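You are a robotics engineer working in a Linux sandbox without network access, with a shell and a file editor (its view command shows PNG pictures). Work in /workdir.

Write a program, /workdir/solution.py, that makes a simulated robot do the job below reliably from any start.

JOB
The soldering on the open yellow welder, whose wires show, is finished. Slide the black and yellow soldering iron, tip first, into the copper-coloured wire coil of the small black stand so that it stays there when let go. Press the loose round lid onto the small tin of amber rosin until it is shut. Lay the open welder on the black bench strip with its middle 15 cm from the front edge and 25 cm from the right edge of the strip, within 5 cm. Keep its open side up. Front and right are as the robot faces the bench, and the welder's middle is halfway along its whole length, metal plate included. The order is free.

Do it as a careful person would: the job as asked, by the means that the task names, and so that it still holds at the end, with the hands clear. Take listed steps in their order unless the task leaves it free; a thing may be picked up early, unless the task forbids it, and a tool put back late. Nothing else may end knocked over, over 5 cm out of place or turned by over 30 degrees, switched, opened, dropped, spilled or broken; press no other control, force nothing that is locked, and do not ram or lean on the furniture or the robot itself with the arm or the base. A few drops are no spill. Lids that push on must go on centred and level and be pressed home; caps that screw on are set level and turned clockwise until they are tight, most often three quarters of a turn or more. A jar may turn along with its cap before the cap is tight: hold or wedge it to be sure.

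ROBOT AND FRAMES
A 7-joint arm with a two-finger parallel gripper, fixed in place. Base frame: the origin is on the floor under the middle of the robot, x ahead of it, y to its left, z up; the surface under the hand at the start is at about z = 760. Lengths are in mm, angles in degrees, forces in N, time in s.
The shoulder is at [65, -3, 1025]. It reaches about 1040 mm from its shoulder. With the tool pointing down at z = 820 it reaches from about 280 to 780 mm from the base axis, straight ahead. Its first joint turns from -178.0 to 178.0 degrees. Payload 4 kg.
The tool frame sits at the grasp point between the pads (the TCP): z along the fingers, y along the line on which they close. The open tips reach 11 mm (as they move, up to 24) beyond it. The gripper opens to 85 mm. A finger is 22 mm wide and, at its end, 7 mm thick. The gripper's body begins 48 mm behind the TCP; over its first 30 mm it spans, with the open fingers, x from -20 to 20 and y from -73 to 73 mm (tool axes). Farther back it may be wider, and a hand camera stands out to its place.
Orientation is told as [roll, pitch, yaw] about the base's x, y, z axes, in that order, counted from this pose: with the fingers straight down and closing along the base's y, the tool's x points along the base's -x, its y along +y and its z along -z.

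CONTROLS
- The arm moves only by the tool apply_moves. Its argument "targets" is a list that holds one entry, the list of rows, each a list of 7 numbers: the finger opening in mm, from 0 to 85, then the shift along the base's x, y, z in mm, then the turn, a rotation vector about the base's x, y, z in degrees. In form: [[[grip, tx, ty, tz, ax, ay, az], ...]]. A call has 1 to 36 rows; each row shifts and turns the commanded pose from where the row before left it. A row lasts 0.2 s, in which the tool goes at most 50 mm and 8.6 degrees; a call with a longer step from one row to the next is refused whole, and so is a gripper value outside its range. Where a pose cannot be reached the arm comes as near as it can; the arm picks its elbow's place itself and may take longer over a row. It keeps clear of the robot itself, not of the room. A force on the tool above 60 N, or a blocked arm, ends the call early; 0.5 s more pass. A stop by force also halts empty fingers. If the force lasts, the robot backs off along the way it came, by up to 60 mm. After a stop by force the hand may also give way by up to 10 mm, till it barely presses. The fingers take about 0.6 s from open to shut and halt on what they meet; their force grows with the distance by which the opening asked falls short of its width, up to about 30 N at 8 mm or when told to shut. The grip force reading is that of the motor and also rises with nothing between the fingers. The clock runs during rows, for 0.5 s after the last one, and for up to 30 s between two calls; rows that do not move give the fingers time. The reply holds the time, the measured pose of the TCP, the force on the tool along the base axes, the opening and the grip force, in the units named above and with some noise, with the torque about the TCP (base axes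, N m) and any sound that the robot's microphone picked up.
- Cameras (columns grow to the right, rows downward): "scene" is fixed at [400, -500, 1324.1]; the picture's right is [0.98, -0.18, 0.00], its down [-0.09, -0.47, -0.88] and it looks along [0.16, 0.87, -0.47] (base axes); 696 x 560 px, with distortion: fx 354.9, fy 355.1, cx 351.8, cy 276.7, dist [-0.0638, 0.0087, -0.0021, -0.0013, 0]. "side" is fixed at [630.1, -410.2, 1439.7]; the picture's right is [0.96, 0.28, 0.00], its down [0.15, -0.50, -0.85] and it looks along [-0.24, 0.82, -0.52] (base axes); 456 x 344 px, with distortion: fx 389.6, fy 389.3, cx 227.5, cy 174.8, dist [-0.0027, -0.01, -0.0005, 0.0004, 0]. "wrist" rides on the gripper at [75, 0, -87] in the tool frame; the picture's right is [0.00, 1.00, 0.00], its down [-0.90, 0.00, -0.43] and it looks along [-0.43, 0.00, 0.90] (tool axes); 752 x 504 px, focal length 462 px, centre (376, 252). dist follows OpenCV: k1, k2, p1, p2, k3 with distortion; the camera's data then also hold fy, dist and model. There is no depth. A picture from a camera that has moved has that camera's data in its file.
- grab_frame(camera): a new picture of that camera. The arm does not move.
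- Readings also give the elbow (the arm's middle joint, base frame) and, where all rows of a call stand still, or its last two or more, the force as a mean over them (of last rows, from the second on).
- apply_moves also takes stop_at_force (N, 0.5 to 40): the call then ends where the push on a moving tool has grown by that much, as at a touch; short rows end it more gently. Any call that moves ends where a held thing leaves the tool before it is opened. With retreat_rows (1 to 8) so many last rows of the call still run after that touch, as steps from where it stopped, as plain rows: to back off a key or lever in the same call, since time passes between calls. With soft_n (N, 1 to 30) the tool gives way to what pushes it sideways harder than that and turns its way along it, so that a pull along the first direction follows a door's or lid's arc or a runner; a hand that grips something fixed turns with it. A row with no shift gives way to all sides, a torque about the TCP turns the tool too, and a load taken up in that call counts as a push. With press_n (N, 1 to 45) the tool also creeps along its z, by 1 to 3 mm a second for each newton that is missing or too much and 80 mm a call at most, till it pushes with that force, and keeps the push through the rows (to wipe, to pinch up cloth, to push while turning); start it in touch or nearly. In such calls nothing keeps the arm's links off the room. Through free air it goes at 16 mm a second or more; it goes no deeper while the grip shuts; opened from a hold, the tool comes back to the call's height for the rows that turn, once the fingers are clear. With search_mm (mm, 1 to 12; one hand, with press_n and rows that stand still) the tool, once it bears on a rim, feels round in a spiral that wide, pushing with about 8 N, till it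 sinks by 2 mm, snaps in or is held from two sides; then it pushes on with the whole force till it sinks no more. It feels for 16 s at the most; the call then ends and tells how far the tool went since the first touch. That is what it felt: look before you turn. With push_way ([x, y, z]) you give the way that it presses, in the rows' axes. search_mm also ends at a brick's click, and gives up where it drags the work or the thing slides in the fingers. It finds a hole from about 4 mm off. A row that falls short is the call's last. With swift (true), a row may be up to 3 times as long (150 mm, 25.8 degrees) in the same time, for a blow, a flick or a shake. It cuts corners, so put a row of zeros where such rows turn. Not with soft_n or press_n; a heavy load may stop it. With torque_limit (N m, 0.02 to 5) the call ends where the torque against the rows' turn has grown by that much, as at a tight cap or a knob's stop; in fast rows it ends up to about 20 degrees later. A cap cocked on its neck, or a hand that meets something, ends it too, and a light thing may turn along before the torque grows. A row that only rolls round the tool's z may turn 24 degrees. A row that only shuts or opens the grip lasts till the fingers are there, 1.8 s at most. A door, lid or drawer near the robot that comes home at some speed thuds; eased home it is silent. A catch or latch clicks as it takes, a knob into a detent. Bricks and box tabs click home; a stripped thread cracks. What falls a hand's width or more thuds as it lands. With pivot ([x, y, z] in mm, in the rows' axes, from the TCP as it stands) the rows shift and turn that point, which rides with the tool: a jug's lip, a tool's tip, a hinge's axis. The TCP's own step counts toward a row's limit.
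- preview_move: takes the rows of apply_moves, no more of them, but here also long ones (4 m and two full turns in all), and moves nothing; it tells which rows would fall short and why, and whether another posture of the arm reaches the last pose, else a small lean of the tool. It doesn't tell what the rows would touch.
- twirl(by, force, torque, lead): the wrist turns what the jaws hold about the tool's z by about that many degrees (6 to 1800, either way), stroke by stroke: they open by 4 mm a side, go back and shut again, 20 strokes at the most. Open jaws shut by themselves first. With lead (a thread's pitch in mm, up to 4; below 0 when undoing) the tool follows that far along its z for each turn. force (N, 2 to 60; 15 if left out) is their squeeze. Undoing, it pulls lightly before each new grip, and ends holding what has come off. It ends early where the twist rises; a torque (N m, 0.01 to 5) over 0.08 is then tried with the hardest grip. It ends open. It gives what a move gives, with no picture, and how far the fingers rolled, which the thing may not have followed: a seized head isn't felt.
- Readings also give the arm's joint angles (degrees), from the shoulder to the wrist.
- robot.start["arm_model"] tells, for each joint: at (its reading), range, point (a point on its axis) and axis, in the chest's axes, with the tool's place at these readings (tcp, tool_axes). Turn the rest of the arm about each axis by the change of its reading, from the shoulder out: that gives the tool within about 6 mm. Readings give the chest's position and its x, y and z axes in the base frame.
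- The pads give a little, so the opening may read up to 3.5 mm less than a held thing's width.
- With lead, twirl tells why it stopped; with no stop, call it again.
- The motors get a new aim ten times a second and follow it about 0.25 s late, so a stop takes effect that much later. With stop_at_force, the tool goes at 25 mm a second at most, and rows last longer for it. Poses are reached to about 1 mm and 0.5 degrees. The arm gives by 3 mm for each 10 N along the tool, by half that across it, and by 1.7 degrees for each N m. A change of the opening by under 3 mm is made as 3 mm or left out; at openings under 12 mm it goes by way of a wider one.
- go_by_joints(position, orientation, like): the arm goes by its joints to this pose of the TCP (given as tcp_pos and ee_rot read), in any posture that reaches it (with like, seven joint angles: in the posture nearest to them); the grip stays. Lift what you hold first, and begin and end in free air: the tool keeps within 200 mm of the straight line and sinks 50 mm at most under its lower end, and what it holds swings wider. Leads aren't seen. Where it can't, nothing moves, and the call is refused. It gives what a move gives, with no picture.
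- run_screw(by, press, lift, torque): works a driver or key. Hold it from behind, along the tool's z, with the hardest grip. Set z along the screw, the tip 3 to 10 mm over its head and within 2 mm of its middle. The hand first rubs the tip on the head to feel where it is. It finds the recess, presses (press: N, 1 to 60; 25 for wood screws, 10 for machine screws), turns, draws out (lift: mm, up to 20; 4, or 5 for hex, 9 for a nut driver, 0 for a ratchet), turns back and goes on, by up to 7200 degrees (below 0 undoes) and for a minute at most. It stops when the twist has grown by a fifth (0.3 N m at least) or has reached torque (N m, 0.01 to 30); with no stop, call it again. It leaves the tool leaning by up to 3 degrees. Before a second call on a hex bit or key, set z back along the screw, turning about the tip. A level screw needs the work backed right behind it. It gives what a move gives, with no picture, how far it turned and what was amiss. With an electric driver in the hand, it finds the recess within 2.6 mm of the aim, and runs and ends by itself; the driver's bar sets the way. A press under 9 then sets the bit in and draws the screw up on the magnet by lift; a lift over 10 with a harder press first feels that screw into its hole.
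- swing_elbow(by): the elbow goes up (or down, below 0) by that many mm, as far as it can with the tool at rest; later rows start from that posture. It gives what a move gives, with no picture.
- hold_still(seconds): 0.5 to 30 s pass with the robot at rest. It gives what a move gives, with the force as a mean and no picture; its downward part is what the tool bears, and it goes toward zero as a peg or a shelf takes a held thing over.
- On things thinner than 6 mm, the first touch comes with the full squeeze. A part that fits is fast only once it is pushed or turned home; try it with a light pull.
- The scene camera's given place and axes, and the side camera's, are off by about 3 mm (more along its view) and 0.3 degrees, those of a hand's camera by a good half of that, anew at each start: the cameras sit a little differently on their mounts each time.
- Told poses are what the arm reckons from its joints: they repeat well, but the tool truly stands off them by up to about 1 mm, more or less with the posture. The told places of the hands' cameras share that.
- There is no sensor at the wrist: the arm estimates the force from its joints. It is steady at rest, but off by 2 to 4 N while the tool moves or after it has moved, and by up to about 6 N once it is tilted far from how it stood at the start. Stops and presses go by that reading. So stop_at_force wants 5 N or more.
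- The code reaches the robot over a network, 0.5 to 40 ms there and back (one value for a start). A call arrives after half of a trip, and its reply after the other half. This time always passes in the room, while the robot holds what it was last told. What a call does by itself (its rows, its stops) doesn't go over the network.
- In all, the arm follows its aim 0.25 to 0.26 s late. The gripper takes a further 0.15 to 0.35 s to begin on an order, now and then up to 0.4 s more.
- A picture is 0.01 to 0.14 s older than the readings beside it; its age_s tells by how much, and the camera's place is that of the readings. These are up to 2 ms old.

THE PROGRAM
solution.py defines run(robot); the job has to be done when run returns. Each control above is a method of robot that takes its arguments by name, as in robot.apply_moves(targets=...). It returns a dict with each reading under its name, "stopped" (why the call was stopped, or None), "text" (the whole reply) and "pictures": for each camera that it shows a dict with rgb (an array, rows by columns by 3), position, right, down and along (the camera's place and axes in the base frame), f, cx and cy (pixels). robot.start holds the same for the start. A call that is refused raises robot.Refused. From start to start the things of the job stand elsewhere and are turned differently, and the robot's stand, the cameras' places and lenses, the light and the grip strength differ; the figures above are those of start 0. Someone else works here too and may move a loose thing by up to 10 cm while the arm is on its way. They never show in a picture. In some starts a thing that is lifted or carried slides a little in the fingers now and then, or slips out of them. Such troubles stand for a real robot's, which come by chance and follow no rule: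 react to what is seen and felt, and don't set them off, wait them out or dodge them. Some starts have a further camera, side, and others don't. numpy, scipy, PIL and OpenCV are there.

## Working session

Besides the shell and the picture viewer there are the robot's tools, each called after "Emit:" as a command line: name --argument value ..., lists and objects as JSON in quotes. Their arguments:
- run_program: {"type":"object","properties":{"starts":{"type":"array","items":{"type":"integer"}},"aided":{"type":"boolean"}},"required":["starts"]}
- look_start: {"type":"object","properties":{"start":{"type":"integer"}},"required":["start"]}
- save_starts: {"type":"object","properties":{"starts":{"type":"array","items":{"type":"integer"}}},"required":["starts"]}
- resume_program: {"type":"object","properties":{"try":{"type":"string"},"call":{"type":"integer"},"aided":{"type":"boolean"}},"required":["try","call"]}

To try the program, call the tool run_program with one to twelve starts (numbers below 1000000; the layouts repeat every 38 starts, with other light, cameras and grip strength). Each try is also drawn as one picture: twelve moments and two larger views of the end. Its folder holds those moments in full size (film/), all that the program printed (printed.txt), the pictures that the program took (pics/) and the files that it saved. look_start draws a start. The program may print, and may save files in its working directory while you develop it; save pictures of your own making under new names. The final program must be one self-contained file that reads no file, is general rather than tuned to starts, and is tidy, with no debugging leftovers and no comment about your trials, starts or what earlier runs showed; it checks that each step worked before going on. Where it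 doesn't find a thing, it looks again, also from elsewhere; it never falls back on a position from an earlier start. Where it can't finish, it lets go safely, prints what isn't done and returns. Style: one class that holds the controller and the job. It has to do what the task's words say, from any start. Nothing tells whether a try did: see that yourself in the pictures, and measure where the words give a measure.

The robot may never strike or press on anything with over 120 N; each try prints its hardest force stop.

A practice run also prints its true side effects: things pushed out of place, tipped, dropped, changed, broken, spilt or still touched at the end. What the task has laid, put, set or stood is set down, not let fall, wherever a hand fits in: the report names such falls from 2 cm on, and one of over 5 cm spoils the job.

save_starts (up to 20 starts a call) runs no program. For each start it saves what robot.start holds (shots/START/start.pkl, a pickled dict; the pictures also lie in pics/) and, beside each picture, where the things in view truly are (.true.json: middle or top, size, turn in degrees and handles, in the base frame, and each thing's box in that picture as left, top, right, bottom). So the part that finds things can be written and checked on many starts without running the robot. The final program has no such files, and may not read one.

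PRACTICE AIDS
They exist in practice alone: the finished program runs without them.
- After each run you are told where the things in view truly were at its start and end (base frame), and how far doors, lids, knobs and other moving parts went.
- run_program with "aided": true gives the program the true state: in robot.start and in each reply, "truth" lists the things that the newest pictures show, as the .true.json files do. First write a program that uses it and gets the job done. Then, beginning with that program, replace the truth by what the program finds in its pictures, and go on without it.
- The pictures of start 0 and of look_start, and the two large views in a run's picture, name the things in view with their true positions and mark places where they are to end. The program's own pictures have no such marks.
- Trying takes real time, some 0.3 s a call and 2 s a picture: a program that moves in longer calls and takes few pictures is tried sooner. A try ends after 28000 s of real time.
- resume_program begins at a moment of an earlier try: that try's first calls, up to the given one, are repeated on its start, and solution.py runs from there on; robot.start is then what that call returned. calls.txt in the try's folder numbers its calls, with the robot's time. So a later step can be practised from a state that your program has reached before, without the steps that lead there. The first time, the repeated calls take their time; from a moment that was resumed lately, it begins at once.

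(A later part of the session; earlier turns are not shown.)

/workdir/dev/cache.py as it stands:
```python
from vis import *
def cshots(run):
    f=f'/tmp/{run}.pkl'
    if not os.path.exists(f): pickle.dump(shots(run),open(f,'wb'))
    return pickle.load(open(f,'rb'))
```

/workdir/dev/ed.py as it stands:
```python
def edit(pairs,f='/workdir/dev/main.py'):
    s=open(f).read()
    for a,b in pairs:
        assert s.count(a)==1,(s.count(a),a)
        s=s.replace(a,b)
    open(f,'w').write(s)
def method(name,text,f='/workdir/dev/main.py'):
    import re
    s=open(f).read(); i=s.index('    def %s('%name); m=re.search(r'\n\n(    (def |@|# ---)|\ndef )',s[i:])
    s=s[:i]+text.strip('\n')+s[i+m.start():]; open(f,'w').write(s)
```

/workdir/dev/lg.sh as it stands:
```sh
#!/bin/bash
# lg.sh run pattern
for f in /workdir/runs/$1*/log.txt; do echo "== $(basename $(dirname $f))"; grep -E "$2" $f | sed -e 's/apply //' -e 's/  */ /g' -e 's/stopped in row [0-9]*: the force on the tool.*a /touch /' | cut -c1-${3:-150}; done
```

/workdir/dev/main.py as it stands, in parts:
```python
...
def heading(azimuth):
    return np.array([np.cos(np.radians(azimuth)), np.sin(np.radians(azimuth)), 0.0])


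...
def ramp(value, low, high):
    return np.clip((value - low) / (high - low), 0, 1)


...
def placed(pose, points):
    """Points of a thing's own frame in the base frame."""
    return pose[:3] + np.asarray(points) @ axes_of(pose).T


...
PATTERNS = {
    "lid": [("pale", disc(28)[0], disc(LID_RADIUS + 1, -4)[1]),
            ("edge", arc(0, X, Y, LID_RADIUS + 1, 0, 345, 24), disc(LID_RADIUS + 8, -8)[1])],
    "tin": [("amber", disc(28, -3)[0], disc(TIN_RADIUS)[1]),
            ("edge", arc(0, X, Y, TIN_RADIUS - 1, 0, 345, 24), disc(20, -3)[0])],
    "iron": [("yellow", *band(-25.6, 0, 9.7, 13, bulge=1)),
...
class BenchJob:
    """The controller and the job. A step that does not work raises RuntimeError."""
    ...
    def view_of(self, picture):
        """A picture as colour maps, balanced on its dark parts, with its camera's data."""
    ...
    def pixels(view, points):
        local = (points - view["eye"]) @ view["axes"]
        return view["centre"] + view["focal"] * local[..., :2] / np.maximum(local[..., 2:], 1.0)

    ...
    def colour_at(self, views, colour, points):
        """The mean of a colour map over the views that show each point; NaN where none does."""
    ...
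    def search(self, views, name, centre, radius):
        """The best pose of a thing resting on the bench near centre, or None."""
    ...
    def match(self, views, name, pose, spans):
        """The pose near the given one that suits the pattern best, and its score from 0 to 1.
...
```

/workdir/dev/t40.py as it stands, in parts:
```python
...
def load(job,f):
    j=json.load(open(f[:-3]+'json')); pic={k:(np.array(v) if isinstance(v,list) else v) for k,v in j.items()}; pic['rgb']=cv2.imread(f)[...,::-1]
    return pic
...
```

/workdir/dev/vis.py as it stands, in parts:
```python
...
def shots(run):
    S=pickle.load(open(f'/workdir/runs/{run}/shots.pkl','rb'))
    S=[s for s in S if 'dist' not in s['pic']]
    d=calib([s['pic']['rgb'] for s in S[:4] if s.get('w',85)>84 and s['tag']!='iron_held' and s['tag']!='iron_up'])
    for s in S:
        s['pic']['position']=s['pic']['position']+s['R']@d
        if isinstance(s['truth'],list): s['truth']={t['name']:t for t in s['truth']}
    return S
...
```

View /workdir/runs/042_start93/film.png

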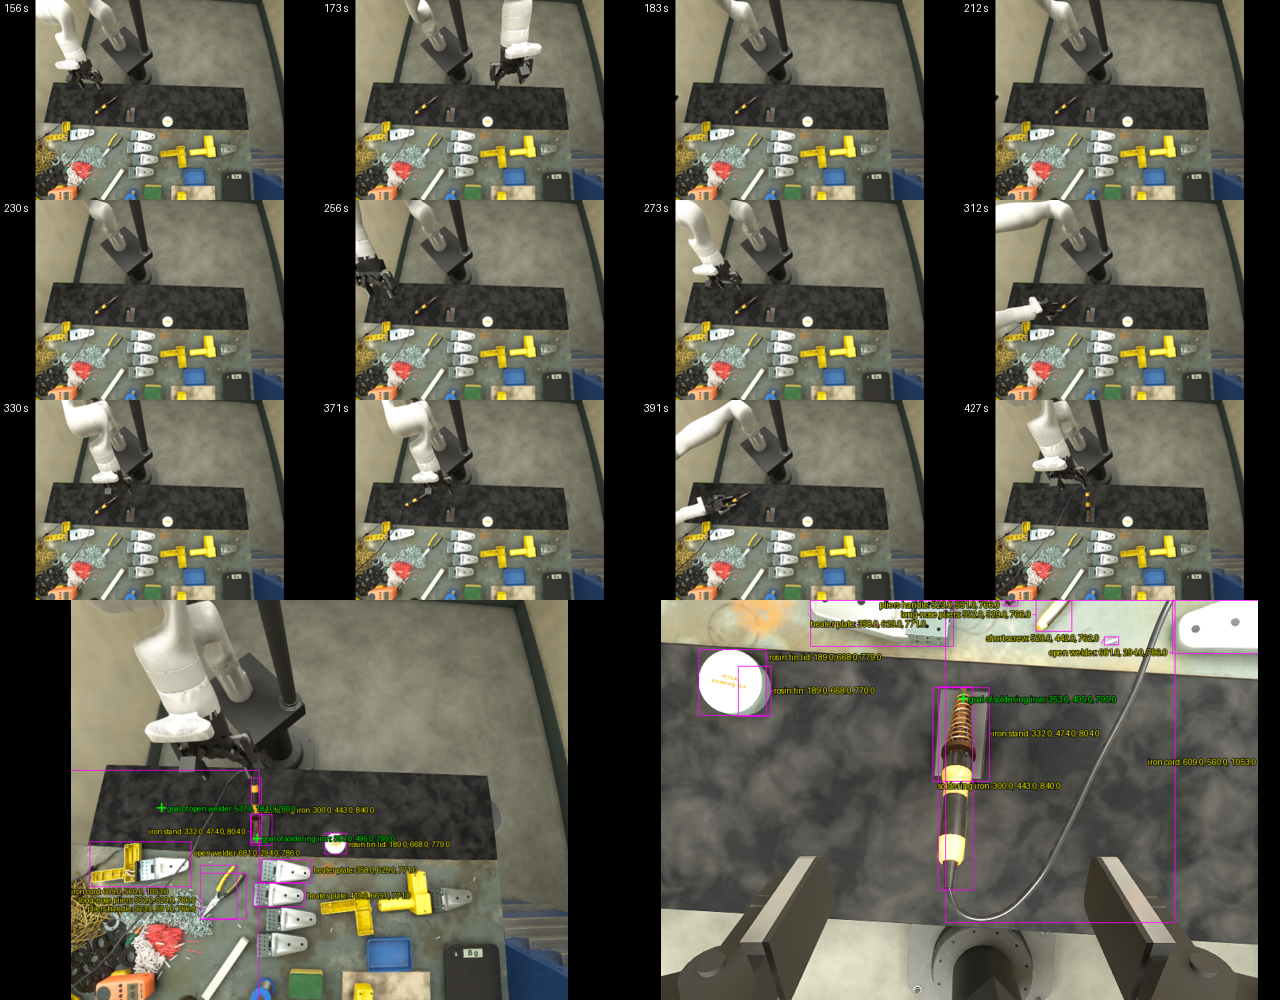

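```bash
cd /workdir/dev; ./lg.sh 039 '!! moved|!! take' 170 | head -40; ./lg.sh 038 '!! moved|!! take' 170 | head -60
```

```text
== 039_start84
!! take True 724.9640626092964
!! moved soldering iron [470.0, 282.0, 773.0] 50.0 -> [469.0, 279.0, 773.0] 70.0 92
!! take True 713.8957565761312
!! take False 638.9350762598488
!! take True 704.8690128655588
!! moved soldering iron [337.0, 479.0, 843.0] -52.0 -> [335.0, 479.0, 840.0] -49.0 60
== 039_start86
!! take True 671.3051003913401
!! take True 660.4645593105732
!! moved soldering iron [266.0, 550.0, 844.0] -54.0 -> [266.0, 550.0, 840.0] -51.0 60
== 039_start88
!! take True 647.1369545571253
!! moved soldering iron [439.0, 192.0, 773.0] 51.0 -> [437.0, 189.0, 773.0] 71.0 92
!! take True 667.67741701537
!! moved soldering iron [266.0, 409.0, 844.0] -53.0 -> [265.0, 408.0, 840.0] -51.0 60
== 038_start41
!! take True 628.4067011007904
!! moved soldering iron [493.0, -99.0, 773.0] -18.0 -> [488.0, -99.0, 773.0] 8.0 92
!! take True 613.3732367805276
!! take True 635.2980849912134
!! moved soldering iron [477.0, 150.0, 844.0] -96.0 -> [476.0, 151.0, 840.0] -93.0 60
== 038_start80
!! take True 666.0671200061378
!! moved soldering iron [541.0, -99.0, 773.0] -18.0 -> [537.0, -98.0, 773.0] 3.0 92
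!! take True 634.5614627288031
!! moved soldering iron [527.0, 150.0, 846.0] -99.0 -> [527.0, 151.0, 840.0] -95.0 60
== 038_start82
!! take True 585.4829770482369
!! moved soldering iron [380.0, 316.0, 773.0] 27.0 -> [377.0, 314.0, 773.0] 49.0 92
!! take True 558.7270544953521
!! moved soldering iron [286.0, 373.0, 773.0] 91.0 -> [286.0, 377.0, 773.0] 91.0 92
!! take True 645.2863704645373
!! moved soldering iron [195.0, 480.0, 844.0] -54.0 -> [194.0, 479.0, 840.0] -50.0 60
== 038_start83
!! take True 614.2952835688069
!! take True 634.3201274844126
!! moved soldering iron [231.0, 444.0, 846.0] -54.0 -> [230.0, 444.0, 840.0] -50.0 60
== 038_start84
!! take True 724.1629184981584
!! take False 646.9585025099344
!! moved soldering iron [522.0, 314.0, 773.0] 27.0 -> [519.0, 311.0, 773.0] 49.0 92
!! take True 696.0956725931175
!! moved soldering iron [337.0, 480.0, 844.0] -53.0 -> [336.0, 479.0, 840.0] -51.0 60
== 038_start88
!! take True 644.7315375686927
!! moved soldering iron [473.0, 244.0, 773.0] 27.0 -> [470.0, 241.0, 773.0] 48.0 92
!! moved soldering iron [470.0, 241.0, 773.0] 48.0 -> [472.0, 243.0, 773.0] 48.0 92
!! take True 634.6555153343212
!! moved soldering iron [266.0, 408.0, 846.0] -54.0 -> [265.0, 409.0, 840.0] -50.0 60
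```

```bash
cd /workdir/dev; cat pm.py; ls ../runs/042_start93/pics | head -150 | tr '\n' ' '; sed -n 1,140p ../runs/042_start93/log.txt | cut -c1-150 | grep -v "match"
```

```text
import sys,cv2,numpy as np,glob,os
cols,w=int(sys.argv[1]),int(sys.argv[2]); ims=[]
for a in sys.argv[3:]:
    r,sel=a.split(':')
    fs=sorted(glob.glob(f'/workdir/runs/{r}/pics/*_wrist.png'))
    for s in sel.split(','):
        lo,hi=(list(map(int,s.split('-')))*2)[:2]
        for f in fs:
            n=int(os.path.basename(f)[:3])
            if lo<=n<=hi:
                im=cv2.resize(cv2.imread(f),(w,w*504//752),interpolation=cv2.INTER_AREA); cv2.putText(im,f'{r[-2:]}:{n}',(4,16),0,0.55,(0,0,255),2); ims.append(im)
while len(ims)%cols: ims.append(ims[0]*0)
cv2.imwrite('/workdir/pics/a.png',np.vstack([np.hstack(ims[i:i+cols]) for i in range(0,len(ims),cols)])); print(len(ims))
131_wrist.json 131_wrist.png 135_wrist.json 135_wrist.png 139_wrist.json 139_wrist.png 142_wrist.json 142_wrist.png 145_wrist.json 145_wrist.png 149_wrist.json 149_wrist.png 153_wrist.json 153_wrist.png 156_wrist.json 156_wrist.png 159_wrist.json 159_wrist.png 162_wrist.json 162_wrist.png 166_wrist.json 166_wrist.png 169_wrist.json 169_wrist.png 172_wrist.json 172_wrist.png 175_wrist.json 175_wrist.png 179_wrist.json 179_wrist.png 182_wrist.json 182_wrist.png 185_wrist.json 185_wrist.png 188_wrist.json 188_wrist.png 192_wrist.json 192_wrist.png 195_wrist.json 195_wrist.png 198_wrist.json 198_wrist.png 203_wrist.json 203_wrist.png 206_wrist.json 206_wrist.png 210_wrist.json 210_wrist.png 213_wrist.json 213_wrist.png 216_wrist.json 216_wrist.png 220_wrist.json 220_wrist.png 223_wrist.json 223_wrist.png 226_wrist.json 226_wrist.png 234_wrist.json 234_wrist.png 237_wrist.json 237_wrist.png 240_wrist.json 240_wrist.png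 243_wrist.json 243_wrist.png 248_wrist.json 248_wrist.png 259_wrist.json 259_wrist.png 262_wrist.json 262_wrist.png 265_wrist.json 265_wrist.png 268_wrist.json 268_wrist.png 272_wrist.json 272_wrist.png 288_wrist.json 288_wrist.png 291_wrist.json 291_wrist.png 294_wrist.json 294_wrist.png 297_wrist.json 297_wrist.png 301_wrist.json 301_wrist.png 306_wrist.json 306_wrist.png 309_wrist.json 309_wrist.png 311_wrist.json 311_wrist.png 313_wrist.json 313_wrist.png 316_wrist.json 316_wrist.png 318_wrist.json 318_wrist.png 322_wrist.json 322_wrist.png 324_wrist.json 324_wrist.png 326_wrist.json 326_wrist.png 328_wrist.json 328_wrist.png 334_wrist.json 334_wrist.png 1 157.6 x0.0 apply _tweak/rise/move [ 361.2  268.6 1060.4] F [ 0.4 -2.  -0.6] w 85.1 q [ -4  -8 -38 118 -16  37  18]
2 160.1 x1.1 go_by _run_code/find_bench/look_from [ 408.4  310.7 1090.1] F [-1.2 -1.8  0.2] w 85.1 q [34  5 -8 98  1 53  0]
3 160.8 x1.1 apply _run_code/find_bench/look_from [ 408.3  310.5 1090.2] F [-1.2 -1.6  0.4] w 85.1 q [34  5 -8 98  1 53  0]
  pic 0 _run_code/find_bench/look_from
      find_strip [ 45.2 355.5 649.5] 106.26918026826002 ('true', 45.0, 371, 480)
5 163.4 x1.2 go_by find_bench/survey/look_from [ 496.1  163.7 1087. ] F [ 0.1 -0.2  0.2] w 85.1 q [  3   3  -9 104 -16  46  33]
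6 164.1 x1.1 apply find_bench/survey/look_from [ 496.1  163.7 1087.1] F [-0.2 -0.1  0.3] w 85.1 q [  3   3  -9 104 -16  46  33]
  pic 1 find_bench/survey/look_from
8 166.7 x1.1 go_by find_bench/survey/look_from [ 345.3  313.5 1086.7] F [ 2.3 -0.6  1. ] w 85.1 q [ 31  -4 -17 111   2  43  -5]
9 167.4 x1.1 apply find_bench/survey/look_from [ 345.7  313.3 1086.5] F [ 2.1 -0.4  1. ] w 85.1 q [ 31  -4 -17 111   1  43  -5]
  pic 2 find_bench/survey/look_from
11 170.1 x1.6 go_by find_bench/survey/look_from [ 194.7  463.4 1086.5] F [ 1.8 -2.   0.8] w 85.1 q [ 77   6  -7 101  22  48 -42]
12 170.8 x1.6 apply find_bench/survey/look_from [ 195.2  463.  1086.6] F [ 1.8 -2.3  0.9] w 85.1 q [ 77   6  -7 101  22  48 -42]
  pic 3 find_bench/survey/look_from
14 173.0 x1.6 go_by find_bench/survey/look_from [  43.7  613.4 1086.6] F [ 2.3 -2.2  0.7] w 85.1 q [ 88  27 -22  74  36  63 -60]
15 173.7 x2.2 apply find_bench/survey/look_from [  44.1  613.  1086.9] F [ 1.7 -1.3  0.3] w 85.1 q [ 88  27 -22  74  36  63 -60]
  pic 4 find_bench/survey/look_from
      find_strip [ 45.2 358.5 649.5] 297.1902730094671 ('true', 45.0, 371, 480)
      calibrate [-0.4  1.4  1.5]
17 183.3 x1.5 go_by find_bench/survey/look_from [ 543.8  218.  1103. ] F [0.2 0.3 0. ] w 85.1 q [ 35  24  21  66 -12  83  22]
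18 184.0 x2.1 apply find_bench/survey/look_from [ 543.6  218.4 1102.9] F [0.2 0.3 0.1] w 85.1 q [ 35  24  21  66 -12  83  22]
  pic 5 find_bench/survey/look_from
20 186.1 x1.6 go_by find_bench/survey/look_from [ 394.8  365.1 1102.9] F [ 2.9 -0.6 -0.3] w 85.1 q [48 19  0 74  0 79 -3]
21 186.8 x1.7 apply find_bench/survey/look_from [ 395.3  364.7 1102.7] F [ 2.7 -0.5 -0.5] w 85.1 q [48 19  1 74  0 79 -3]
  pic 6 find_bench/survey/look_from
23 188.9 x1.7 go_by find_bench/survey/look_from [ 247.4  511.5 1103. ] F [ 1.  -0.9  0.5] w 85.1 q [ 79  26  14  63  -4  83 -16]
24 189.7 x1.5 apply find_bench/survey/look_from [ 247.7  511.3 1102.8] F [ 1.3 -1.2  0.4] w 85.1 q [ 79  26  14  63  -4  83 -16]
  pic 7 find_bench/survey/look_from
26 191.8 x1.1 go_by find_bench/survey/look_from [  98.7  624.7 1102.3] F [ 0.7 -1.8  0. ] w 85.1 q [ 92  42  11  36  -4  96 -28]
27 192.5 x1.3 apply find_bench/survey/look_from [  99.2  624.5 1102.6] F [ 1.  -2.1  0.3] w 85.1 q [ 92  42  11  36  -4  96 -28]
  pic 8 find_bench/survey/look_from
29 200.2 x1.1 go_by locate/look_at/look_from [266.8 403.2 959.9] F [0.8 0.2 1.5] w 85.1 q [ 66  12  -2 116  16  30 -32]
30 200.9 x2.7 apply locate/look_at/look_from [266.7 403.5 959.9] F [0.8 0.1 1.6] w 85.1 q [ 66  12  -2 116  16  30 -32]
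  pic 9 locate/look_at/look_from
      iron_in_coil 0.0
32 201.9 x1.5 go_by locate/look_at/look_from [266.7 403.5 959.8] F [0.7 0.2 1.5] w 85.1 q [ 66  12  -2 116  16  30 -32]
33 202.6 x2.1 apply locate/look_at/look_from [266.7 403.5 959.9] F [0.8 0.2 1.6] w 85.1 q [ 66  12  -2 116  16  30 -32]
  pic 10 locate/look_at/look_from
35 204.8 x1.7 go_by locate/look_at/look_from [247.6 382.2 957.3] F [ 2.  -0.8  0. ] w 85.1 q [ 93   7  22 129  31  18 -50]
36 205.6 x1.6 apply locate/look_at/look_from [247.8 382.3 957.1] F [ 2.2 -0.9 -0.1] w 85.1 q [ 93   7  22 129  31  18 -50]
  pic 11 locate/look_at/look_from
38 208.2 x1.3 go_by locate/look_at/look_from [295.8 436.2 969. ] F [ 0.3 -0.8  0.3] w 85.1 q [ 65  22   2  96   3  51 -16]
39 208.9 x1.5 apply locate/look_at/look_from [295.7 435.9 968.9] F [ 0.4 -0.9  0.2] w 85.1 q [ 65  22   2  96   3  51 -16]
  pic 12 locate/look_at/look_from
41 211.7 x1.6 go_by locate/survey/look_from [ 543.5  217.9 1103.1] F [-0.2 -0.2 -0.5] w 85.1 q [ 36  24  22  67 -12  82  23]
42 212.4 x2.2 apply locate/survey/look_from [ 543.3  218.3 1102.8] F [-0.4 -0.1 -0.5] w 85.1 q [ 36  24  22  67 -12  82  22]
  pic 13 locate/survey/look_from
44 214.5 x1.2 go_by locate/survey/look_from [ 395.5  364.8 1103.1] F [ 0.8 -0.5  0.7] w 85.1 q [48 19  1 74  0 79 -3]
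45 215.2 x1.6 apply locate/survey/look_from [ 395.6  364.7 1103.1] F [ 0.9 -0.6  0.7] w 85.1 q [48 19  1 74  0 79 -3]
  pic 14 locate/survey/look_from
47 217.4 x1.5 go_by locate/survey/look_from [ 247.8  511.5 1102.5] F [ 0.7 -0.4 -0.6] w 85.1 q [ 79  26  14  63  -4  83 -16]
48 218.1 x2.0 apply locate/survey/look_from [ 248.2  511.1 1102.7] F [ 0.7 -0.6 -0.4] w 85.1 q [ 79  26  14  63  -4  83 -16]
  pic 15 locate/survey/look_from
50 220.2 x1.6 go_by locate/survey/look_from [  98.6  625.  1102.8] F [ 0.5 -1.3  0.5] w 85.1 q [ 92  42  11  36  -3  96 -28]
51 221.0 x1.2 apply locate/survey/look_from [  99.1  624.8 1103. ] F [ 0.4 -1.2  0.4] w 85.1 q [ 92  42  11  36  -3  96 -28]
  pic 16 locate/survey/look_from
53 229.7 x1.6 go_by locate/survey/look_from [ 502.7   68.6 1085.3] F [-0.4  0.6  0.9] w 85.1 q [ 24  -2  31 113 -33  43  59]
54 230.4 x2.2 apply locate/survey/look_from [ 502.8   68.6 1085.3] F [-0.2  0.4  1.1] w 85.1 q [ 24  -2  31 113 -33  43  59]
  pic 17 locate/survey/look_from
56 233.4 x1.4 go_by locate/survey/look_from [ 404.2  254.5 1085.3] F [ 2.  -2.5  0.1] w 85.1 q [ 35  -7   2 118  -8  32  13]
57 234.2 x1.1 apply locate/survey/look_from [ 404.5  254.4 1085.2] F [ 2.  -2.6  0. ] w 85.1 q [ 35  -7   2 118  -9  32  14]
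  pic 18 locate/survey/look_from
59 238.3 x1.4 go_by locate/survey/look_from [ 199.7  386.1 1085. ] F [ 2.9 -1.5  0.4] w 85.1 q [ 79  -7  -5 118  30  40 -52]
60 239.0 x1.7 apply locate/survey/look_from [ 199.7  386.1 1085.1] F [ 2.9 -1.2  0.5] w 85.1 q [ 79  -7  -5 118  30  40 -52]
  pic 19 locate/survey/look_from
!! refused go_by_joints {'position': [46.56777541314959, 520.906503502205, 1085.2880430392945], 'orientation': [0.0, 37.804266065286775, -121.63191048
64 242.3 x1.6 apply survey/look_from/move [  46.5  521.  1084.9] F [ 2.1 -1.9  0.7] w 85.1 q [ 76  15 -39  98  49  56 -78]
  pic 20 locate/survey/look_from
66 252.5 x1.6 go_by locate/survey/look_from [ 588.2  152.  1085.4] F [ 0.3  0.  -0.1] w 85.1 q [-20  12 -31 103 -25  30  45]
67 253.2 x1.8 apply locate/survey/look_from [ 588.2  152.3 1085.3] F [ 0.4  0.1 -0.2] w 85.1 q [-20  12 -31 103 -25  30  45]
  pic 21 locate/survey/look_from
69 255.9 x1.4 go_by locate/survey/look_from [ 435.1  303.7 1085.4] F [ 1.4 -1.8  1.1] w 85.1 q [  7  -1 -29 116 -11  23  14]
70 256.7 x2.0 apply locate/survey/look_from [ 435.6  303.6 1085.3] F [ 1.5 -1.8  1. ] w 85.1 q [  7  -1 -29 116 -11  23  14]
  pic 22 locate/survey/look_from
72 260.9 x1.6 go_by locate/survey/look_from [ 282.2  455.5 1084.6] F [ 2.  -0.8  0.5] w 85.1 q [ 78   3   5 112  33  30 -48]
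73 261.6 x1.7 apply locate/survey/look_from [ 282.2  455.3 1085.7] F [ 1.7 -1.   0.4] w 85.1 q [ 78   3   5 112  33  30 -47]
  pic 23 locate/survey/look_from
75 264.1 x1.5 go_by locate/survey/look_from [ 129.2  606.8 1085. ] F [ 1.5 -0.5  0.9] w 85.1 q [ 92  20  -6  91  44  43 -66]
76 264.8 x1.2 apply locate/survey/look_from [ 129.2  606.8 1085.1] F [ 1.5 -0.7  0.9] w 85.1 q [ 92  20  -6  91  44  43 -66]
  pic 24 locate/survey/look_from
78 273.1 x1.4 go_by locate/look_at/look_from [362.6 271.8 959.9] F [ 0.6 -0.2  0.8] w 85.1 q [ 27   6 -16 124   3  26  -2]
79 273.8 x2.1 apply locate/look_at/look_from [362.7 271.8 960. ] F [ 0.8 -0.2  0.7] w 85.1 q [ 27   6 -16 124   3  26  -2]
  pic 25 locate/look_at/look_from
81 275.4 x1.3 go_by locate/look_at/look_from [361.7 269.3 956.5] F [ 1.1 -1.8  1.1] w 85.1 q [  6   5 -36 132  12  12 -10]
82 276.2 x1.5 apply locate/look_at/look_from [361.7 269.4 956.5] F [ 1.2 -1.8  1.2] w 85.1 q [  6   5 -36 132  12  12 -10]
  pic 26 locate/look_at/look_from
84 278.8 x1.0 go_by locate/look_at/look_from [393.6 300.6 969. ] F [ 1.  -1.4 -1.6] w 85.1 q [ 41  16  -1 105   0  48   1]
85 279.5 x1.0 apply locate/look_at/look_from [393.5 300.4 968.9] F [ 0.8 -1.4 -1.6] w 85.1 q [ 41  16  -1 105   0  48   0]
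  pic 27 locate/look_at/look_from
      fit iron [412.  315.7 772.4 175.8   2. ] 0.80 err [ 0.  -1.2 -0.6 -0.2  0. ]
88 284.3 x1.5 apply take_iron/hover/move [447.  313.7 887.3] F [0.3 1.1 1.5] w 48.5 q [ 15  76 -39  34   0 118 130] !! None ['out of reach, approa']
89 285.6 x1.7 apply look_at/look_from/set_opening [447.  313.5 887.6] F [-0.1  1.5  1.5] w 85.1 q [ 15  76 -39  34   0 118 130]
90 286.7 x1.7 apply look_at/look_from/move [415.8 288.1 930.5] F [ 1.2  2.7 -0.6] w 85.1 q [ 10  67 -41  49  -2 112 129]
91 295.6 x1.6 go_by locate/look_at/look_from [267.1 403.3 960.2] F [ 1.6 -0.9 -0.6] w 85.1 q [ 64  12  -4 116  17  30 -32]
92 296.3 x2.3 apply locate/look_at/look_from [267.1 403.3 960. ] F [ 1.6 -1.  -0.5] w 85.1 q [ 64  12  -4 116  17  30 -32]
  pic 28 locate/look_at/look_from
```

```bash
cd /workdir/dev; cat off.py; cat t45.py | head -40; cat p43.py | head -60; grep "match iron" ../runs/042_start93/log.txt | cut -c1-140 | head -30
```

```text
import sys,time,importlib
from cache import *
import main as M
class FR: start=dict(tcp_pos=[0,0,0],ee_rot=[0,0,0],gripper_width=85,stopped=None,**{'joint angles':[0]*7})
J=M.BenchJob(FR)
def V(s):
    J.tcp,J.axes=s['p'],s['R']; v=J.view_of(s['pic']); v['rgb']=s['pic']['rgb']; return v
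def tpose(T,n):
    if n=='lid': t=T['rosin tin lid']; return np.r_[np.add(t['centre'],[0,0,4]),0,0]
    if n in('tin','rim'): t=T['rosin tin']; return np.r_[np.add(t['centre'],[0,0,10]),0,0]
    if n=='iron':
        t=T['soldering iron']; p=np.r_[t['centre'],t['yaw']+90,t['tilt']-90]; p[:3]=M.placed(p,[-2,0,0]); return p
    if n=='stand':
        t=T['iron stand coil']; p=np.r_[t['top'],t['yaw']+180,-35]; p[:3]=M.placed(p,[-72,0,0]); return p
    t=T['open welder']; return np.r_[t['centre'],t['yaw'],0]
def err(p,T,n):
    d=p-tpose(T,n); d[3]=M.wrap(d[3]); return d.round(1)
runs=sorted(r for r in os.listdir('../runs') if r[:3] in('005','006'))
def L(run):
    S=pickle.load(open(f'/workdir/runs/{run}/shots.pkl','rb'))
    for s in S: s['pic']['rgb']=cv2.imdecode(s['pic']['rgb'],1); s['pic']['position']=s['pic']['position']+s['R']@s['shift']
    return S
def bgr(s): return s['pic']['rgb'][...,::-1].copy()
from t42 import *
tiles=[]
for name,job,vs,tr in seqs():
    if name[5:7] not in('80','89'): continue
    v=vs[0]; job.tcp,job.axes=v['tcp'],v['tool']; T=v['tool']; al=T@[np.cos(a),0,np.sin(a)]; dn=T@[-np.sin(a),0,np.cos(a)]
    job.hold_as(np.r_[v['tcp']+37*al+10*dn,azimuth_of(al),np.degrees(np.arcsin(al[2]))-1.6])
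    for v in vs[:3]:
        job.tcp,job.axes=v['tcp'],v['tool']; job.measure_held_iron(v)
        cs=iron_outline(job.held_pose(),v['eye']); e=job.edges_near(v,('warmth',),cs,2); m=job.misses(v,cs,e)
        im=cv2.cvtColor(np.clip(60+v['warmth']*90,0,255).astype(np.uint8)[0:504,320:440],cv2.COLOR_GRAY2BGR); im=cv2.resize(im,None,fx=2,fy=2)
        for p,w,mm in zip(job.pixels(v,np.vstack(cs)),e[2],m): cv2.circle(im,(int(2*(p[0]-320)+1),int(2*p[1]+1)),1,(0,255,0) if w>.8 and abs(mm)<1 else (255,0,0) if w<=.8 else (0,0,255),-1)
        tiles.append(im)
    if name[5:7]=='89': break
cv2.imwrite('/workdir/pics/a.png',np.hstack(tiles)[:760])
from ed import *
method('lay_iron_ready','''    def lay_iron_ready(self, iron, mouth):
        """Lay the held iron where it can be gripped well, first drawing it away from the stand."""
        back = self.strip[0]
        handy = self.free_place("iron", np.r_[mouth[:3] + 235 * heading(back - 90) - 60 * heading(back), back + 95])
        if self.way_is_free(iron, handy):
            self.carry(iron, 25, step=8)
        else:
            clear = iron + np.r_[30 * heading(azimuth_of(iron - mouth)), 0, 0]
            self.carry(clear, 3, step=6)
            self.carry(clear, 100, step=10)
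        self.lay_down(handy)
''')
edit([('''            raise RuntimeError(f"the {name} slipped out of the fingers")''','''            self.set_opening(self.held_width + 12)
            raise RuntimeError(f"the {name} slipped out of the fingers")''')])
      match iron [410.6 316.8 773.  175.7   1.6] 0.35 err [-1.4 -0.   0.1 -0.3 -0.4]
      match iron [411.6 316.3 773.  175.8   1.6] 0.31 err [-0.4 -0.5  0.1 -0.2 -0.4]
      match iron [299.5 436.5 843.8  43.2 -30. ] 0.03 err [-112.5  119.7   70.8 -132.8  -32. ]
      match iron [294.1 433.3 849.8  42.8 -30. ] 0.04 err [-117.8  116.4   76.8 -133.2  -32. ]
      match iron [286.4 436.9 855.8  44.1 -30. ] 0.04 err [-125.6  120.    82.8 -131.9  -32. ]
      match iron [281.  423.  861.8  38.  -30. ] 0.03 err [-131.   106.2   88.8 -138.   -32. ]
      match iron [271.6 414.9 867.8  40.5 -30. ] 0.03 err [-140.4   98.    94.8 -135.5  -32. ]
      match iron [267.1 408.8 873.8  39.7 -30. ] 0.03 err [-144.9   92.   100.8 -136.3  -32. ]
      match iron [258.6 401.4 879.8  38.3 -30. ] 0.06 err [-153.4   84.5  106.8 -137.7  -32. ]
      match iron [412.7 316.7 773.  175.5   1.6] 0.35 err [ 0.7 -0.2  0.1 -0.5 -0.4]
      match iron [413.7 317.  773.  176.5   1.6] 0.33 err [ 1.7  0.1  0.1  0.5 -0.4]
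      match iron [410.9 324.8 773.  180.6   1.6] 0.38 err [-1.1  7.9  0.1  4.6 -0.4]
      match iron [411.5 316.3 773.  175.8   1.6] 0.31 err [-0.5 -0.6  0.1 -0.2 -0.4]
      match iron [411.5 316.  773.  176.    1.6] 0.34 err [-0.5 -0.9  0.1  0.  -0.4]
      match iron [410.6 315.8 773.  175.6   1.6] 0.82 err [-1.4 -1.   0.1 -0.4 -0.4]
      match iron [411.8 316.3 773.  175.9   1.6] 0.34 err [-0.2 -0.6  0.1 -0.1 -0.4]
      match iron [412.2 315.6 773.  175.8   1.6] 0.27 err [ 0.2 -1.2  0.1 -0.2 -0.4]
      match iron [412.2 315.7 773.  175.6   1.6] 0.59 err [ 0.2 -1.2  0.1 -0.4 -0.4]
      match iron [300.1 439.  843.8  41.7 -30. ] 0.03 err [-111.9  122.2   70.8 -134.3  -32. ]
      match iron [294.3 432.9 849.8  43.  -30. ] 0.04 err [-117.7  116.1   76.8 -133.   -32. ]
      match iron [286.8 433.4 855.8  45.9 -30. ] 0.03 err [-125.2  116.6   82.8 -130.1  -32. ]
      match iron [273.  421.8 861.8  46.4 -30. ] 0.03 err [-139.   105.    88.8 -129.6  -32. ]
      match iron [268.  416.9 867.8  46.7 -30. ] 0.03 err [-144.   100.    94.8 -129.3  -32. ]
      match iron [263.1 414.1 873.8  46.2 -30. ] 0.03 err [-148.9   97.2  100.8 -129.8  -32. ]
      match iron [255.7 404.4 879.8  48.2 -30. ] 0.05 err [-156.3   87.5  106.8 -127.8  -32. ]
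      match iron [412.2 316.  773.  175.8   1.6] 0.34 err [ 0.2 -0.9  0.1 -0.2 -0.4]
      match iron [412.3 315.6 773.  176.    1.6] 0.28 err [ 0.3 -1.2  0.1  0.  -0.4]
      match iron [411.9 315.8 773.  175.6   1.6] 0.56 err [-0.1 -1.1  0.1 -0.4 -0.4]
      match iron [298.4 444.9 843.8  41.4 -30. ] 0.03 err [-113.6  129.    70.8 -134.6  -32. ]
      match iron [293.3 433.3 849.8  42.  -30. ] 0.04 err [-118.7  117.4   76.8 -134.   -32. ]
```

```bash
cd /workdir/dev; python3 pm.py 3 500 042_start93:131-149
```

```text
6
```

View /workdir/pics/a.png

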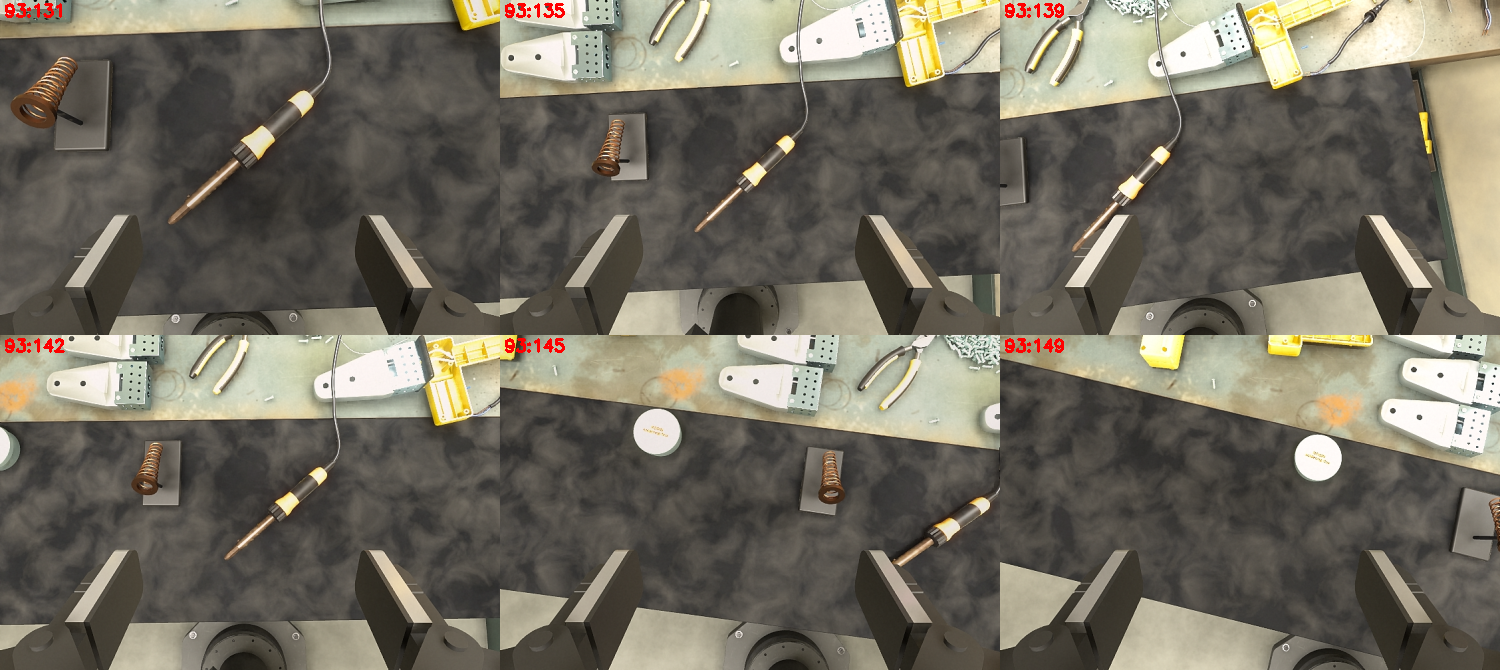

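```bash
cd /workdir/dev; nproc; cat ../runs/040_start93/pics/$(ls ../runs/040_start93/pics | head -1); echo; ls ../runs/040_start93/pics | head -14 | tr '\n' ' '; echo; ls ../runs | sed 's/_start/:/' | tr '\n' ' '; cat cache.py
```

```text
2
{"position": [220.0, 650.0, 1484.1], "right": [-0.7271, 0.6865, 0.0], "down": [0.6709, 0.7105, -0.2123], "along": [-0.1458, -0.1544, -0.9772], "f": 310.1, "cx": 351.8, "cy": 276.7, "fy": 310.3, "dist": [-0.0638, 0.0087, -0.0021, -0.0013, 0], "model": "radial", "age_s": 0.074}
000_scene.json 000_scene.png 000_side.json 000_side.png 000_wrist.json 000_wrist.png 004_wrist.json 004_wrist.png 007_wrist.json 007_wrist.png 011_wrist.json 011_wrist.png 014_wrist.json 014_wrist.png 
003:0 004:0 005:1 005:3 005:4 005:6 005:8 005:9 006:1 006:21 006:3 006:8 007:1 008:15 008:27 008:3 008:8 009:0 009:10 009:2 009:27 009:5 009:7 010:0 010:5 011:0 012:0 012:10 012:2 012:27 012:7 013:0 014:5 015:0 015:11 015:12 015:13 015:14 015:16 015:17 015:5 016:0 016:14 016:17 016:5 017:0 017:14 017:17 017:5 018:18 018:19 018:20 018:22 018:23 018:24 018:25 018:26 018:28 018:29 019:17 019:19 019:25 019:26 019:7 019:8 020:19 020:22 020:29 021:30 021:31 021:32 021:33 021:34 021:35 021:36 021:37 022:38 022:39 022:40 022:41 022:42 022:43 022:44 022:45 022:46 022:47 022:48 022:49 023:50 023:51 023:52 023:53 023:54 023:55 023:56 023:57 023:58 023:59 024:51 025:57 026:51 027:57 028:60 028:61 028:62 028:63 028:64 028:65 028:66 028:67 028:68 028:69 029:70 029:71 029:72 029:73 029:74 029:75 029:76 029:77 029:78 029:79 030:78 031:80 031:81 031:82 031:83 031:84 031:85 031:86 031:87 031:88 031:89 031:90 031:91 032:83 032:84 032:86 033:83 034:86 035:86 036:83 037:39 037:41 037:47 037:81 037:82 037:83 037:84 037:86 038:41 038:80 038:82 038:83 038:84 038:88 039:84 039:86 039:88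 040:100 040:101 040:102 040:103 040:92 040:93 040:94 040:95 040:96 040:97 040:98 040:99 041:93 042:93 from vis import *
def cshots(run):
    f=f'/tmp/{run}.pkl'
    if not os.path.exists(f): pickle.dump(shots(run),open(f,'wb'))
    return pickle.load(open(f,'rb'))
```

```bash
cd /workdir/dev; cat > t51.py <<'E'
import json,glob,os,numpy as np,cv2,sys
import main as M
from main import *
np.set_printoptions(suppress=True,precision=2,linewidth=200)
class FR: start=dict(tcp_pos=[0,0,0],ee_rot=[0,0,0],gripper_width=85)
J=M.BenchJob(FR)
def truth(s):
    T={}
    for f in glob.glob('../shots/%d/pics/*.true.json'%(s%38)):
        j=json.load(open(f)); j=j if isinstance(j,list) else j['things']
        for t in j: T[t['name']]=t
    return T
def tpose(T,n):
    if n=='lid': t=T['rosin tin lid']; return np.r_[np.add(t['centre'],[0,0,4]),0,0]
    if n in('tin','rim'): t=T['rosin tin']; return np.r_[np.add(t['centre'],[0,0,10]),0,0]
    if n=='iron':
        t=T['soldering iron']; p=np.r_[t['centre'],t['yaw']+90,1.6]; p[:3]=M.placed(p,[-2,0,0]); return p
    if n=='stand':
        t=T['iron stand coil']; p=np.r_[t['top'],t['yaw']+180,-35]; p[:3]=M.placed(p,[-72,0,0]); return p
    t=T['open welder']; return np.r_[t['centre'],t['yaw'],0]
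def pic(f):
    j=json.load(open(f[:-4]+'.json')); j={k:np.array(v) if isinstance(v,list) else v for k,v in j.items()}
    j['rgb']=cv2.imread(f)[...,::-1].copy(); return j
def allruns():
    d={}
    for r in sorted(os.listdir('../runs')):
        if r[:3] in('018','019','020','021','022','023','028','029','031','040') or r[:3]>='043':
            fs=sorted(glob.glob(f'../runs/{r}/pics/*_wrist.png'))
            if len(fs)>6 and os.path.basename(fs[1])<'010': d[int(r.split('start')[1])]=fs
    return dict(sorted(d.items()))
def parts(views,n,pose):
    out=[]
    for c,i,o in M.PATTERNS[n]:
        out.append(np.nanmean(J.colour_at(views,c,placed(pose,i)))-np.nanmean(J.colour_at(views,c,placed(pose,o))))
    return np.array(out)
if __name__=='__main__':
    import warnings; warnings.simplefilter('ignore')
    rows=[]
    for s,fs in allruns().items():
        T=truth(s); views=[J.view_of(pic(f)) for f in fs[2:6]]
        r=[s]
        for n in M.PATTERNS:
            try: p,sc=J.match(views,n,tpose(T,n),(4,4,0,5,0))
            except KeyError: sc=np.nan
            r.append(sc)
            if n=='iron': pp=parts(views,n,p)
        rows.append(r+list(pp))
    rows=np.array(rows); print(len(rows),list(M.PATTERNS),M.LEAST_SCORE)
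    for k in range(1,6): o=np.argsort(rows[:,k])[:8]; print(list(M.PATTERNS)[k-1],[(int(a),round(float(b),2)) for a,b in rows[o][:,[0,k]]],'median',np.nanmedian(rows[:,k]).round(2))
    print(rows[np.argsort(rows[:,3])[:8]])
E
time python3 t51.py
```

```text
24 ['lid', 'tin', 'iron', 'stand', 'welder'] {'lid': 0.42, 'tin': 0.56, 'iron': 0.42, 'stand': 0.63, 'welder': 0.42}
lid [(84, 0.96), (81, 0.97), (86, 0.99), (80, 0.99), (95, 0.99), (89, 0.99), (97, 0.99), (90, 1.0)] median 0.99
tin [(102, 0.1), (101, 0.63), (99, 0.66), (85, 0.7), (83, 0.74), (92, 0.75), (98, 0.75), (97, 0.79)] median 0.95
iron [(91, 0.66), (85, 0.66), (99, 0.67), (102, 0.72), (83, 0.74), (103, 0.74), (90, 0.76), (82, 0.76)] median 0.78
stand [(92, 0.78), (83, 0.79), (91, 0.81), (96, 0.85), (99, 0.85), (80, 0.86), (98, 0.86), (102, 0.86)] median 0.88
welder [(103, 0.54), (99, 0.55), (85, 0.58), (96, 0.59), (83, 0.59), (92, 0.6), (91, 0.61), (102, 0.61)] median 0.65
[[ 91.      nan   0.88   0.66   0.81   0.61   0.74   0.77   0.49]
 [ 85.      nan   0.7    0.66   0.9    0.58   0.79   0.78   0.48]
 [ 99.      nan   0.66   0.67   0.85   0.55   0.76   0.89   0.44]
 [102.      nan   0.1    0.72   0.86   0.61   0.75   0.97   0.5 ]
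 [ 83.      nan   0.74   0.74   0.79   0.59   0.83   0.87   0.55]
 [103.      nan   0.95   0.74   0.87   0.54   0.9    0.97   0.45]
 [ 90.     1.     0.96   0.76   0.88   0.61   0.92   0.97   0.49]
 [ 82.      nan   0.97   0.76   0.9    0.71   0.91   0.92   0.53]]
real	0m9.184s
user	0m9.123s
sys	0m0.156s
```

```bash
cd /workdir/dev; cat > t52.py <<'E'
from t51 import *
import pickle
def L(run):
    S=pickle.load(open(f'/workdir/runs/{run}/shots.pkl','rb'))
    for s in S:
        if s['pic']['rgb'].ndim<3: s['pic']['rgb']=cv2.imdecode(s['pic']['rgb'],1)
    return S
if __name__=='__main__':
    S=L('042_start93')
    for k in (0,1,2,3,22,25,26,27):
        s=S[k]; v=J.view_of(s['pic']); p=tpose(s['truth'],'iron'); rgb=s['pic']['rgb'].astype(float)
        g=rgb.mean(2); lo,hi=np.percentile(g,(5,25)); ref=rgb[(g>=lo)&(g<=hi)].mean(0)
        px=J.pixels(v,placed(p,[[-12,0,10],[-12,-6,8],[-12,6,8],[-72,0,10]])).round().astype(int)
        print(k,ref,[rgb[b,a] for a,b in px if 0<=a<752 and 0<=b<504],parts([v],'iron',p))
    print([r for r in sorted(os.listdir('../runs')) if os.path.exists(f'../runs/{r}/shots.pkl')])
E
python3 t52.py
```

```text
0 [65.26 62.21 57.38] [array([250., 243., 227.]), array([249., 242., 177.]), array([251., 243., 193.]), array([252., 246., 227.])] [0.3  0.37 0.49]
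1 [70.71 67.6  62.32] [array([254., 245., 240.]), array([254., 247., 206.]), array([254., 245., 211.]), array([255., 249., 235.])] [0.21 0.14  nan]
2 [64.83 61.83 57.15] [array([246., 238., 213.]), array([248., 234., 151.]), array([248., 240., 177.]), array([248., 242., 229.])] [0.51 0.22 0.56]
3 [62.66 59.58 54.87] [array([235., 229., 222.]), array([235., 228., 171.]), array([236., 229., 209.]), array([236., 229., 220.])] [0.29 0.18 0.66]
22 [51.97 48.98 44.23] [array([230., 224., 176.]), array([229., 205., 102.]), array([237., 219., 126.]), array([235., 228., 175.])] [0.86 0.79 0.55]
25 [56.69 53.35 48.95] [array([225., 219., 205.]), array([228., 222., 170.]), array([226., 220., 169.]), array([227., 222., 217.])] [0.31 0.18 0.62]
26 [61.78 58.28 53.6 ] [array([240., 232., 224.]), array([240., 234., 182.]), array([242., 235., 188.]), array([242., 235., 231.])] [0.23 0.12 0.64]
27 [58.   54.62 49.77] [array([236., 229., 196.]), array([236., 225., 142.]), array([235., 228., 163.]), array([239., 231., 218.])] [0.6  0.51 0.64]
['003_start0', '004_start0', '005_start1', '005_start3', '005_start4', '005_start6', '005_start8', '005_start9', '006_start1', '006_start21', '006_start3', '006_start8', '007_start1', '008_start15', '008_start27', '008_start3', '008_start8', '009_start0', '009_start10', '009_start2', '009_start27', '009_start5', '009_start7', '015_start0', '015_start11', '015_start12', '015_start13', '015_start14', '015_start16', '015_start17', '015_start5', '018_start18', '018_start19', '018_start20', '018_start22', '018_start23', '018_start24', '018_start26', '018_start28', '018_start29', '019_start17', '019_start19', '019_start25', '019_start26', '019_start7', '019_start8', '020_start19', '020_start22', '020_start29', '021_start30', '021_start31', '021_start32', '021_start33',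 '021_start34', '021_start35', '021_start36', '021_start37', '022_start38', '022_start39', '022_start40', '022_start41', '022_start42', '022_start43', '022_start44', '022_start45', '022_start46', '022_start47', '022_start48', '022_start49', '023_start50', '023_start51', '023_start52', '023_start53', '023_start54', '023_start55', '023_start56', '023_start57', '023_start58', '023_start59', '025_start57', '026_start51', '027_start57', '028_start60', '028_start61', '028_start62', '028_start63', '028_start64', '028_start65', '028_start67', '028_start68', '028_start69', '029_start70', '029_start71', '029_start72', '029_start73', '029_start74', '029_start75', '029_start76', '029_start77', '029_start78', '029_start79', '030_start78', '032_start83', '032_start84', '032_start86', '037_start39', '037_start41', '037_start47', '037_start81', '037_start82', '037_start83', '037_start84', '037_start86', '038_start41', '038_start80', '038_start82', '038_start83', '038_start84', '038_start88', '039_start84', '039_start86', '039_start88', '042_start93']/workdir/dev/t51.py:34: RuntimeWarning: Mean of empty slice
  out.append(np.nanmean(J.colour_at(views,c,placed(pose,i)))-np.nanmean(J.colour_at(views,c,placed(pose,o))))
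```

```bash
cd /workdir/dev; cat > t53.py <<'E'
from t52 import *
import warnings; warnings.simplefilter('ignore')
def sets():
    S=L('042_start93')
    for nm,ks in (('93a',(1,2,3,4)),('93b',(5,6,7,8)),('93c',(17,18,19,20)),('93d',(25,)),('93e',(26,)),('93f',(10,))):
        yield nm,[S[k]['pic'] for k in ks],S[ks[-1]]['truth']
    done=set()
    for r in sorted(os.listdir('../runs')):
        if r[:3] in('021','022','023','028','029') and os.path.exists(f'../runs/{r}/shots.pkl'):
            S=L(r); ks=[k for k,s in enumerate(S) if 'survey' in s['tag']][:4]
            yield r[9:],[S[k]['pic'] for k in ks],S[ks[-1]]['truth']
    for s,fs in allruns().items(): yield str(s),[pic(f) for f in fs[2:6]],truth(s)
def extra(v,p):
    rgb=p['rgb'].astype(np.float32); g=rgb.mean(2); lo,hi=np.percentile(g,(5,25)); rgb/=rgb[(g>=lo)&(g<=hi)].mean(0)
    r,g,b=cv2.split(cv2.GaussianBlur(rgb,(0,0),1.0))
    v['A']=np.maximum(v['yellow'],0.5*v['glare'])
    v['B']=np.maximum(v['yellow'],v['glare']*cv2.morphologyEx(ramp(g-b,0.3,0.8),cv2.MORPH_CLOSE,np.ones((25,25),np.uint8)))
    return v
if __name__=='__main__':
    base=M.PATTERNS['iron']; rows=[]
    for nm,pics,T in sets():
        views=[extra(J.view_of(p),p) for p in pics]; tp=tpose(T,'iron'); r=[]
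        masked=[]
        for v in views:
            c=v['clear'].copy(); m={}
            for k in('yellow','A','B','bronze'):
                m[k]=v[k].copy(); px=J.pixels(v,placed(tp,[[-95,-22,0],[115,-22,0],[115,22,0],[-95,22,0]])); cv2.fillPoly(m[k],[px.astype(np.int32)],0)
            masked.append(dict(v,**m))
        S=T['black bench strip']; c=np.array(S['top'])+100*heading(S['yaw'])
        for k in('yellow','A','B'):
            M.PATTERNS['iron']=[(k if c_=='yellow' else c_,i,o) for c_,i,o in base]
            r.append(J.match(views,'iron',tp,(4,4,0,5,0))[1]); J.search(masked,'iron',c,600); r.append(J.last_score)
        rows.append(r); print(nm,np.array(r),flush=True)
    rows=np.array(rows); print(rows.min(0),np.median(rows,0),rows.max(0))
E
timeout 570 python3 t53.py > /tmp/t53.txt; head -8 /tmp/t53.txt; tail -3 /tmp/t53.txt; wc -l /tmp/t53.txt
```

```text
93a [0.35 0.18 0.56 0.3  0.55 0.18]
93b [0.31 0.09 0.51 0.22 0.47 0.08]
93c [0.35 0.24 0.51 0.24 0.47 0.24]
93d [0.33 0.07 0.55 0.15 0.63 0.19]
93e [0.27 0.07 0.55 0.12 0.64 0.12]
93f [0.36 0.04 0.57 0.12 0.48 0.12]
30 [0.75 0.17 0.74 0.17 0.75 0.17]
31 [0.61 0.19 0.66 0.16 0.77 0.2 ]
102 [0.72 0.18 0.73 0.17 0.75 0.18]
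103 [0.74 0.19 0.73 0.19 0.74 0.19]
[0.27 0.04 0.51 0.12 0.47 0.08] [0.77 0.2  0.77 0.21 0.78 0.21] [0.86 0.36 0.86 0.36 0.86 0.36]
80 /tmp/t53.txt
```

```bash
cd /workdir/dev; python3 - <<'E'
import numpy as np
R=[(l.split()[0],np.array(l[l.index('[')+1:l.index(']')].split(),float)) for l in open('/tmp/t53.txt').readlines()[:-1]]
for n,r in sorted(R,key=lambda x:x[1][0])[:14]: print(n,r)
print()
for n,r in sorted(R,key=lambda x:-x[1][3])[:6]: print(n,r)
E
```

```text
93e [0.27 0.07 0.55 0.12 0.64 0.12]
93b [0.31 0.09 0.51 0.22 0.47 0.08]
93d [0.33 0.07 0.55 0.15 0.63 0.19]
93a [0.35 0.18 0.56 0.3  0.55 0.18]
93c [0.35 0.24 0.51 0.24 0.47 0.24]
93f [0.36 0.04 0.57 0.12 0.48 0.12]
43 [0.6  0.21 0.62 0.21 0.68 0.22]
31 [0.61 0.19 0.66 0.16 0.77 0.2 ]
79 [0.64 0.2  0.66 0.2  0.73 0.2 ]
85 [0.66 0.18 0.67 0.27 0.73 0.14]
91 [0.66 0.32 0.66 0.32 0.69 0.32]
69 [0.67 0.19 0.67 0.16 0.67 0.21]
99 [0.67 0.21 0.67 0.21 0.7  0.21]
53 [0.69 0.31 0.68 0.31 0.69 0.31]

49 [0.7  0.36 0.7  0.36 0.74 0.36]
48 [0.75 0.35 0.75 0.35 0.75 0.35]
86 [0.83 0.35 0.83 0.35 0.83 0.35]
44 [0.78 0.34 0.77 0.34 0.78 0.34]
37 [0.74 0.33 0.74 0.33 0.74 0.33]
67 [0.78 0.33 0.78 0.33 0.78 0.33]
```

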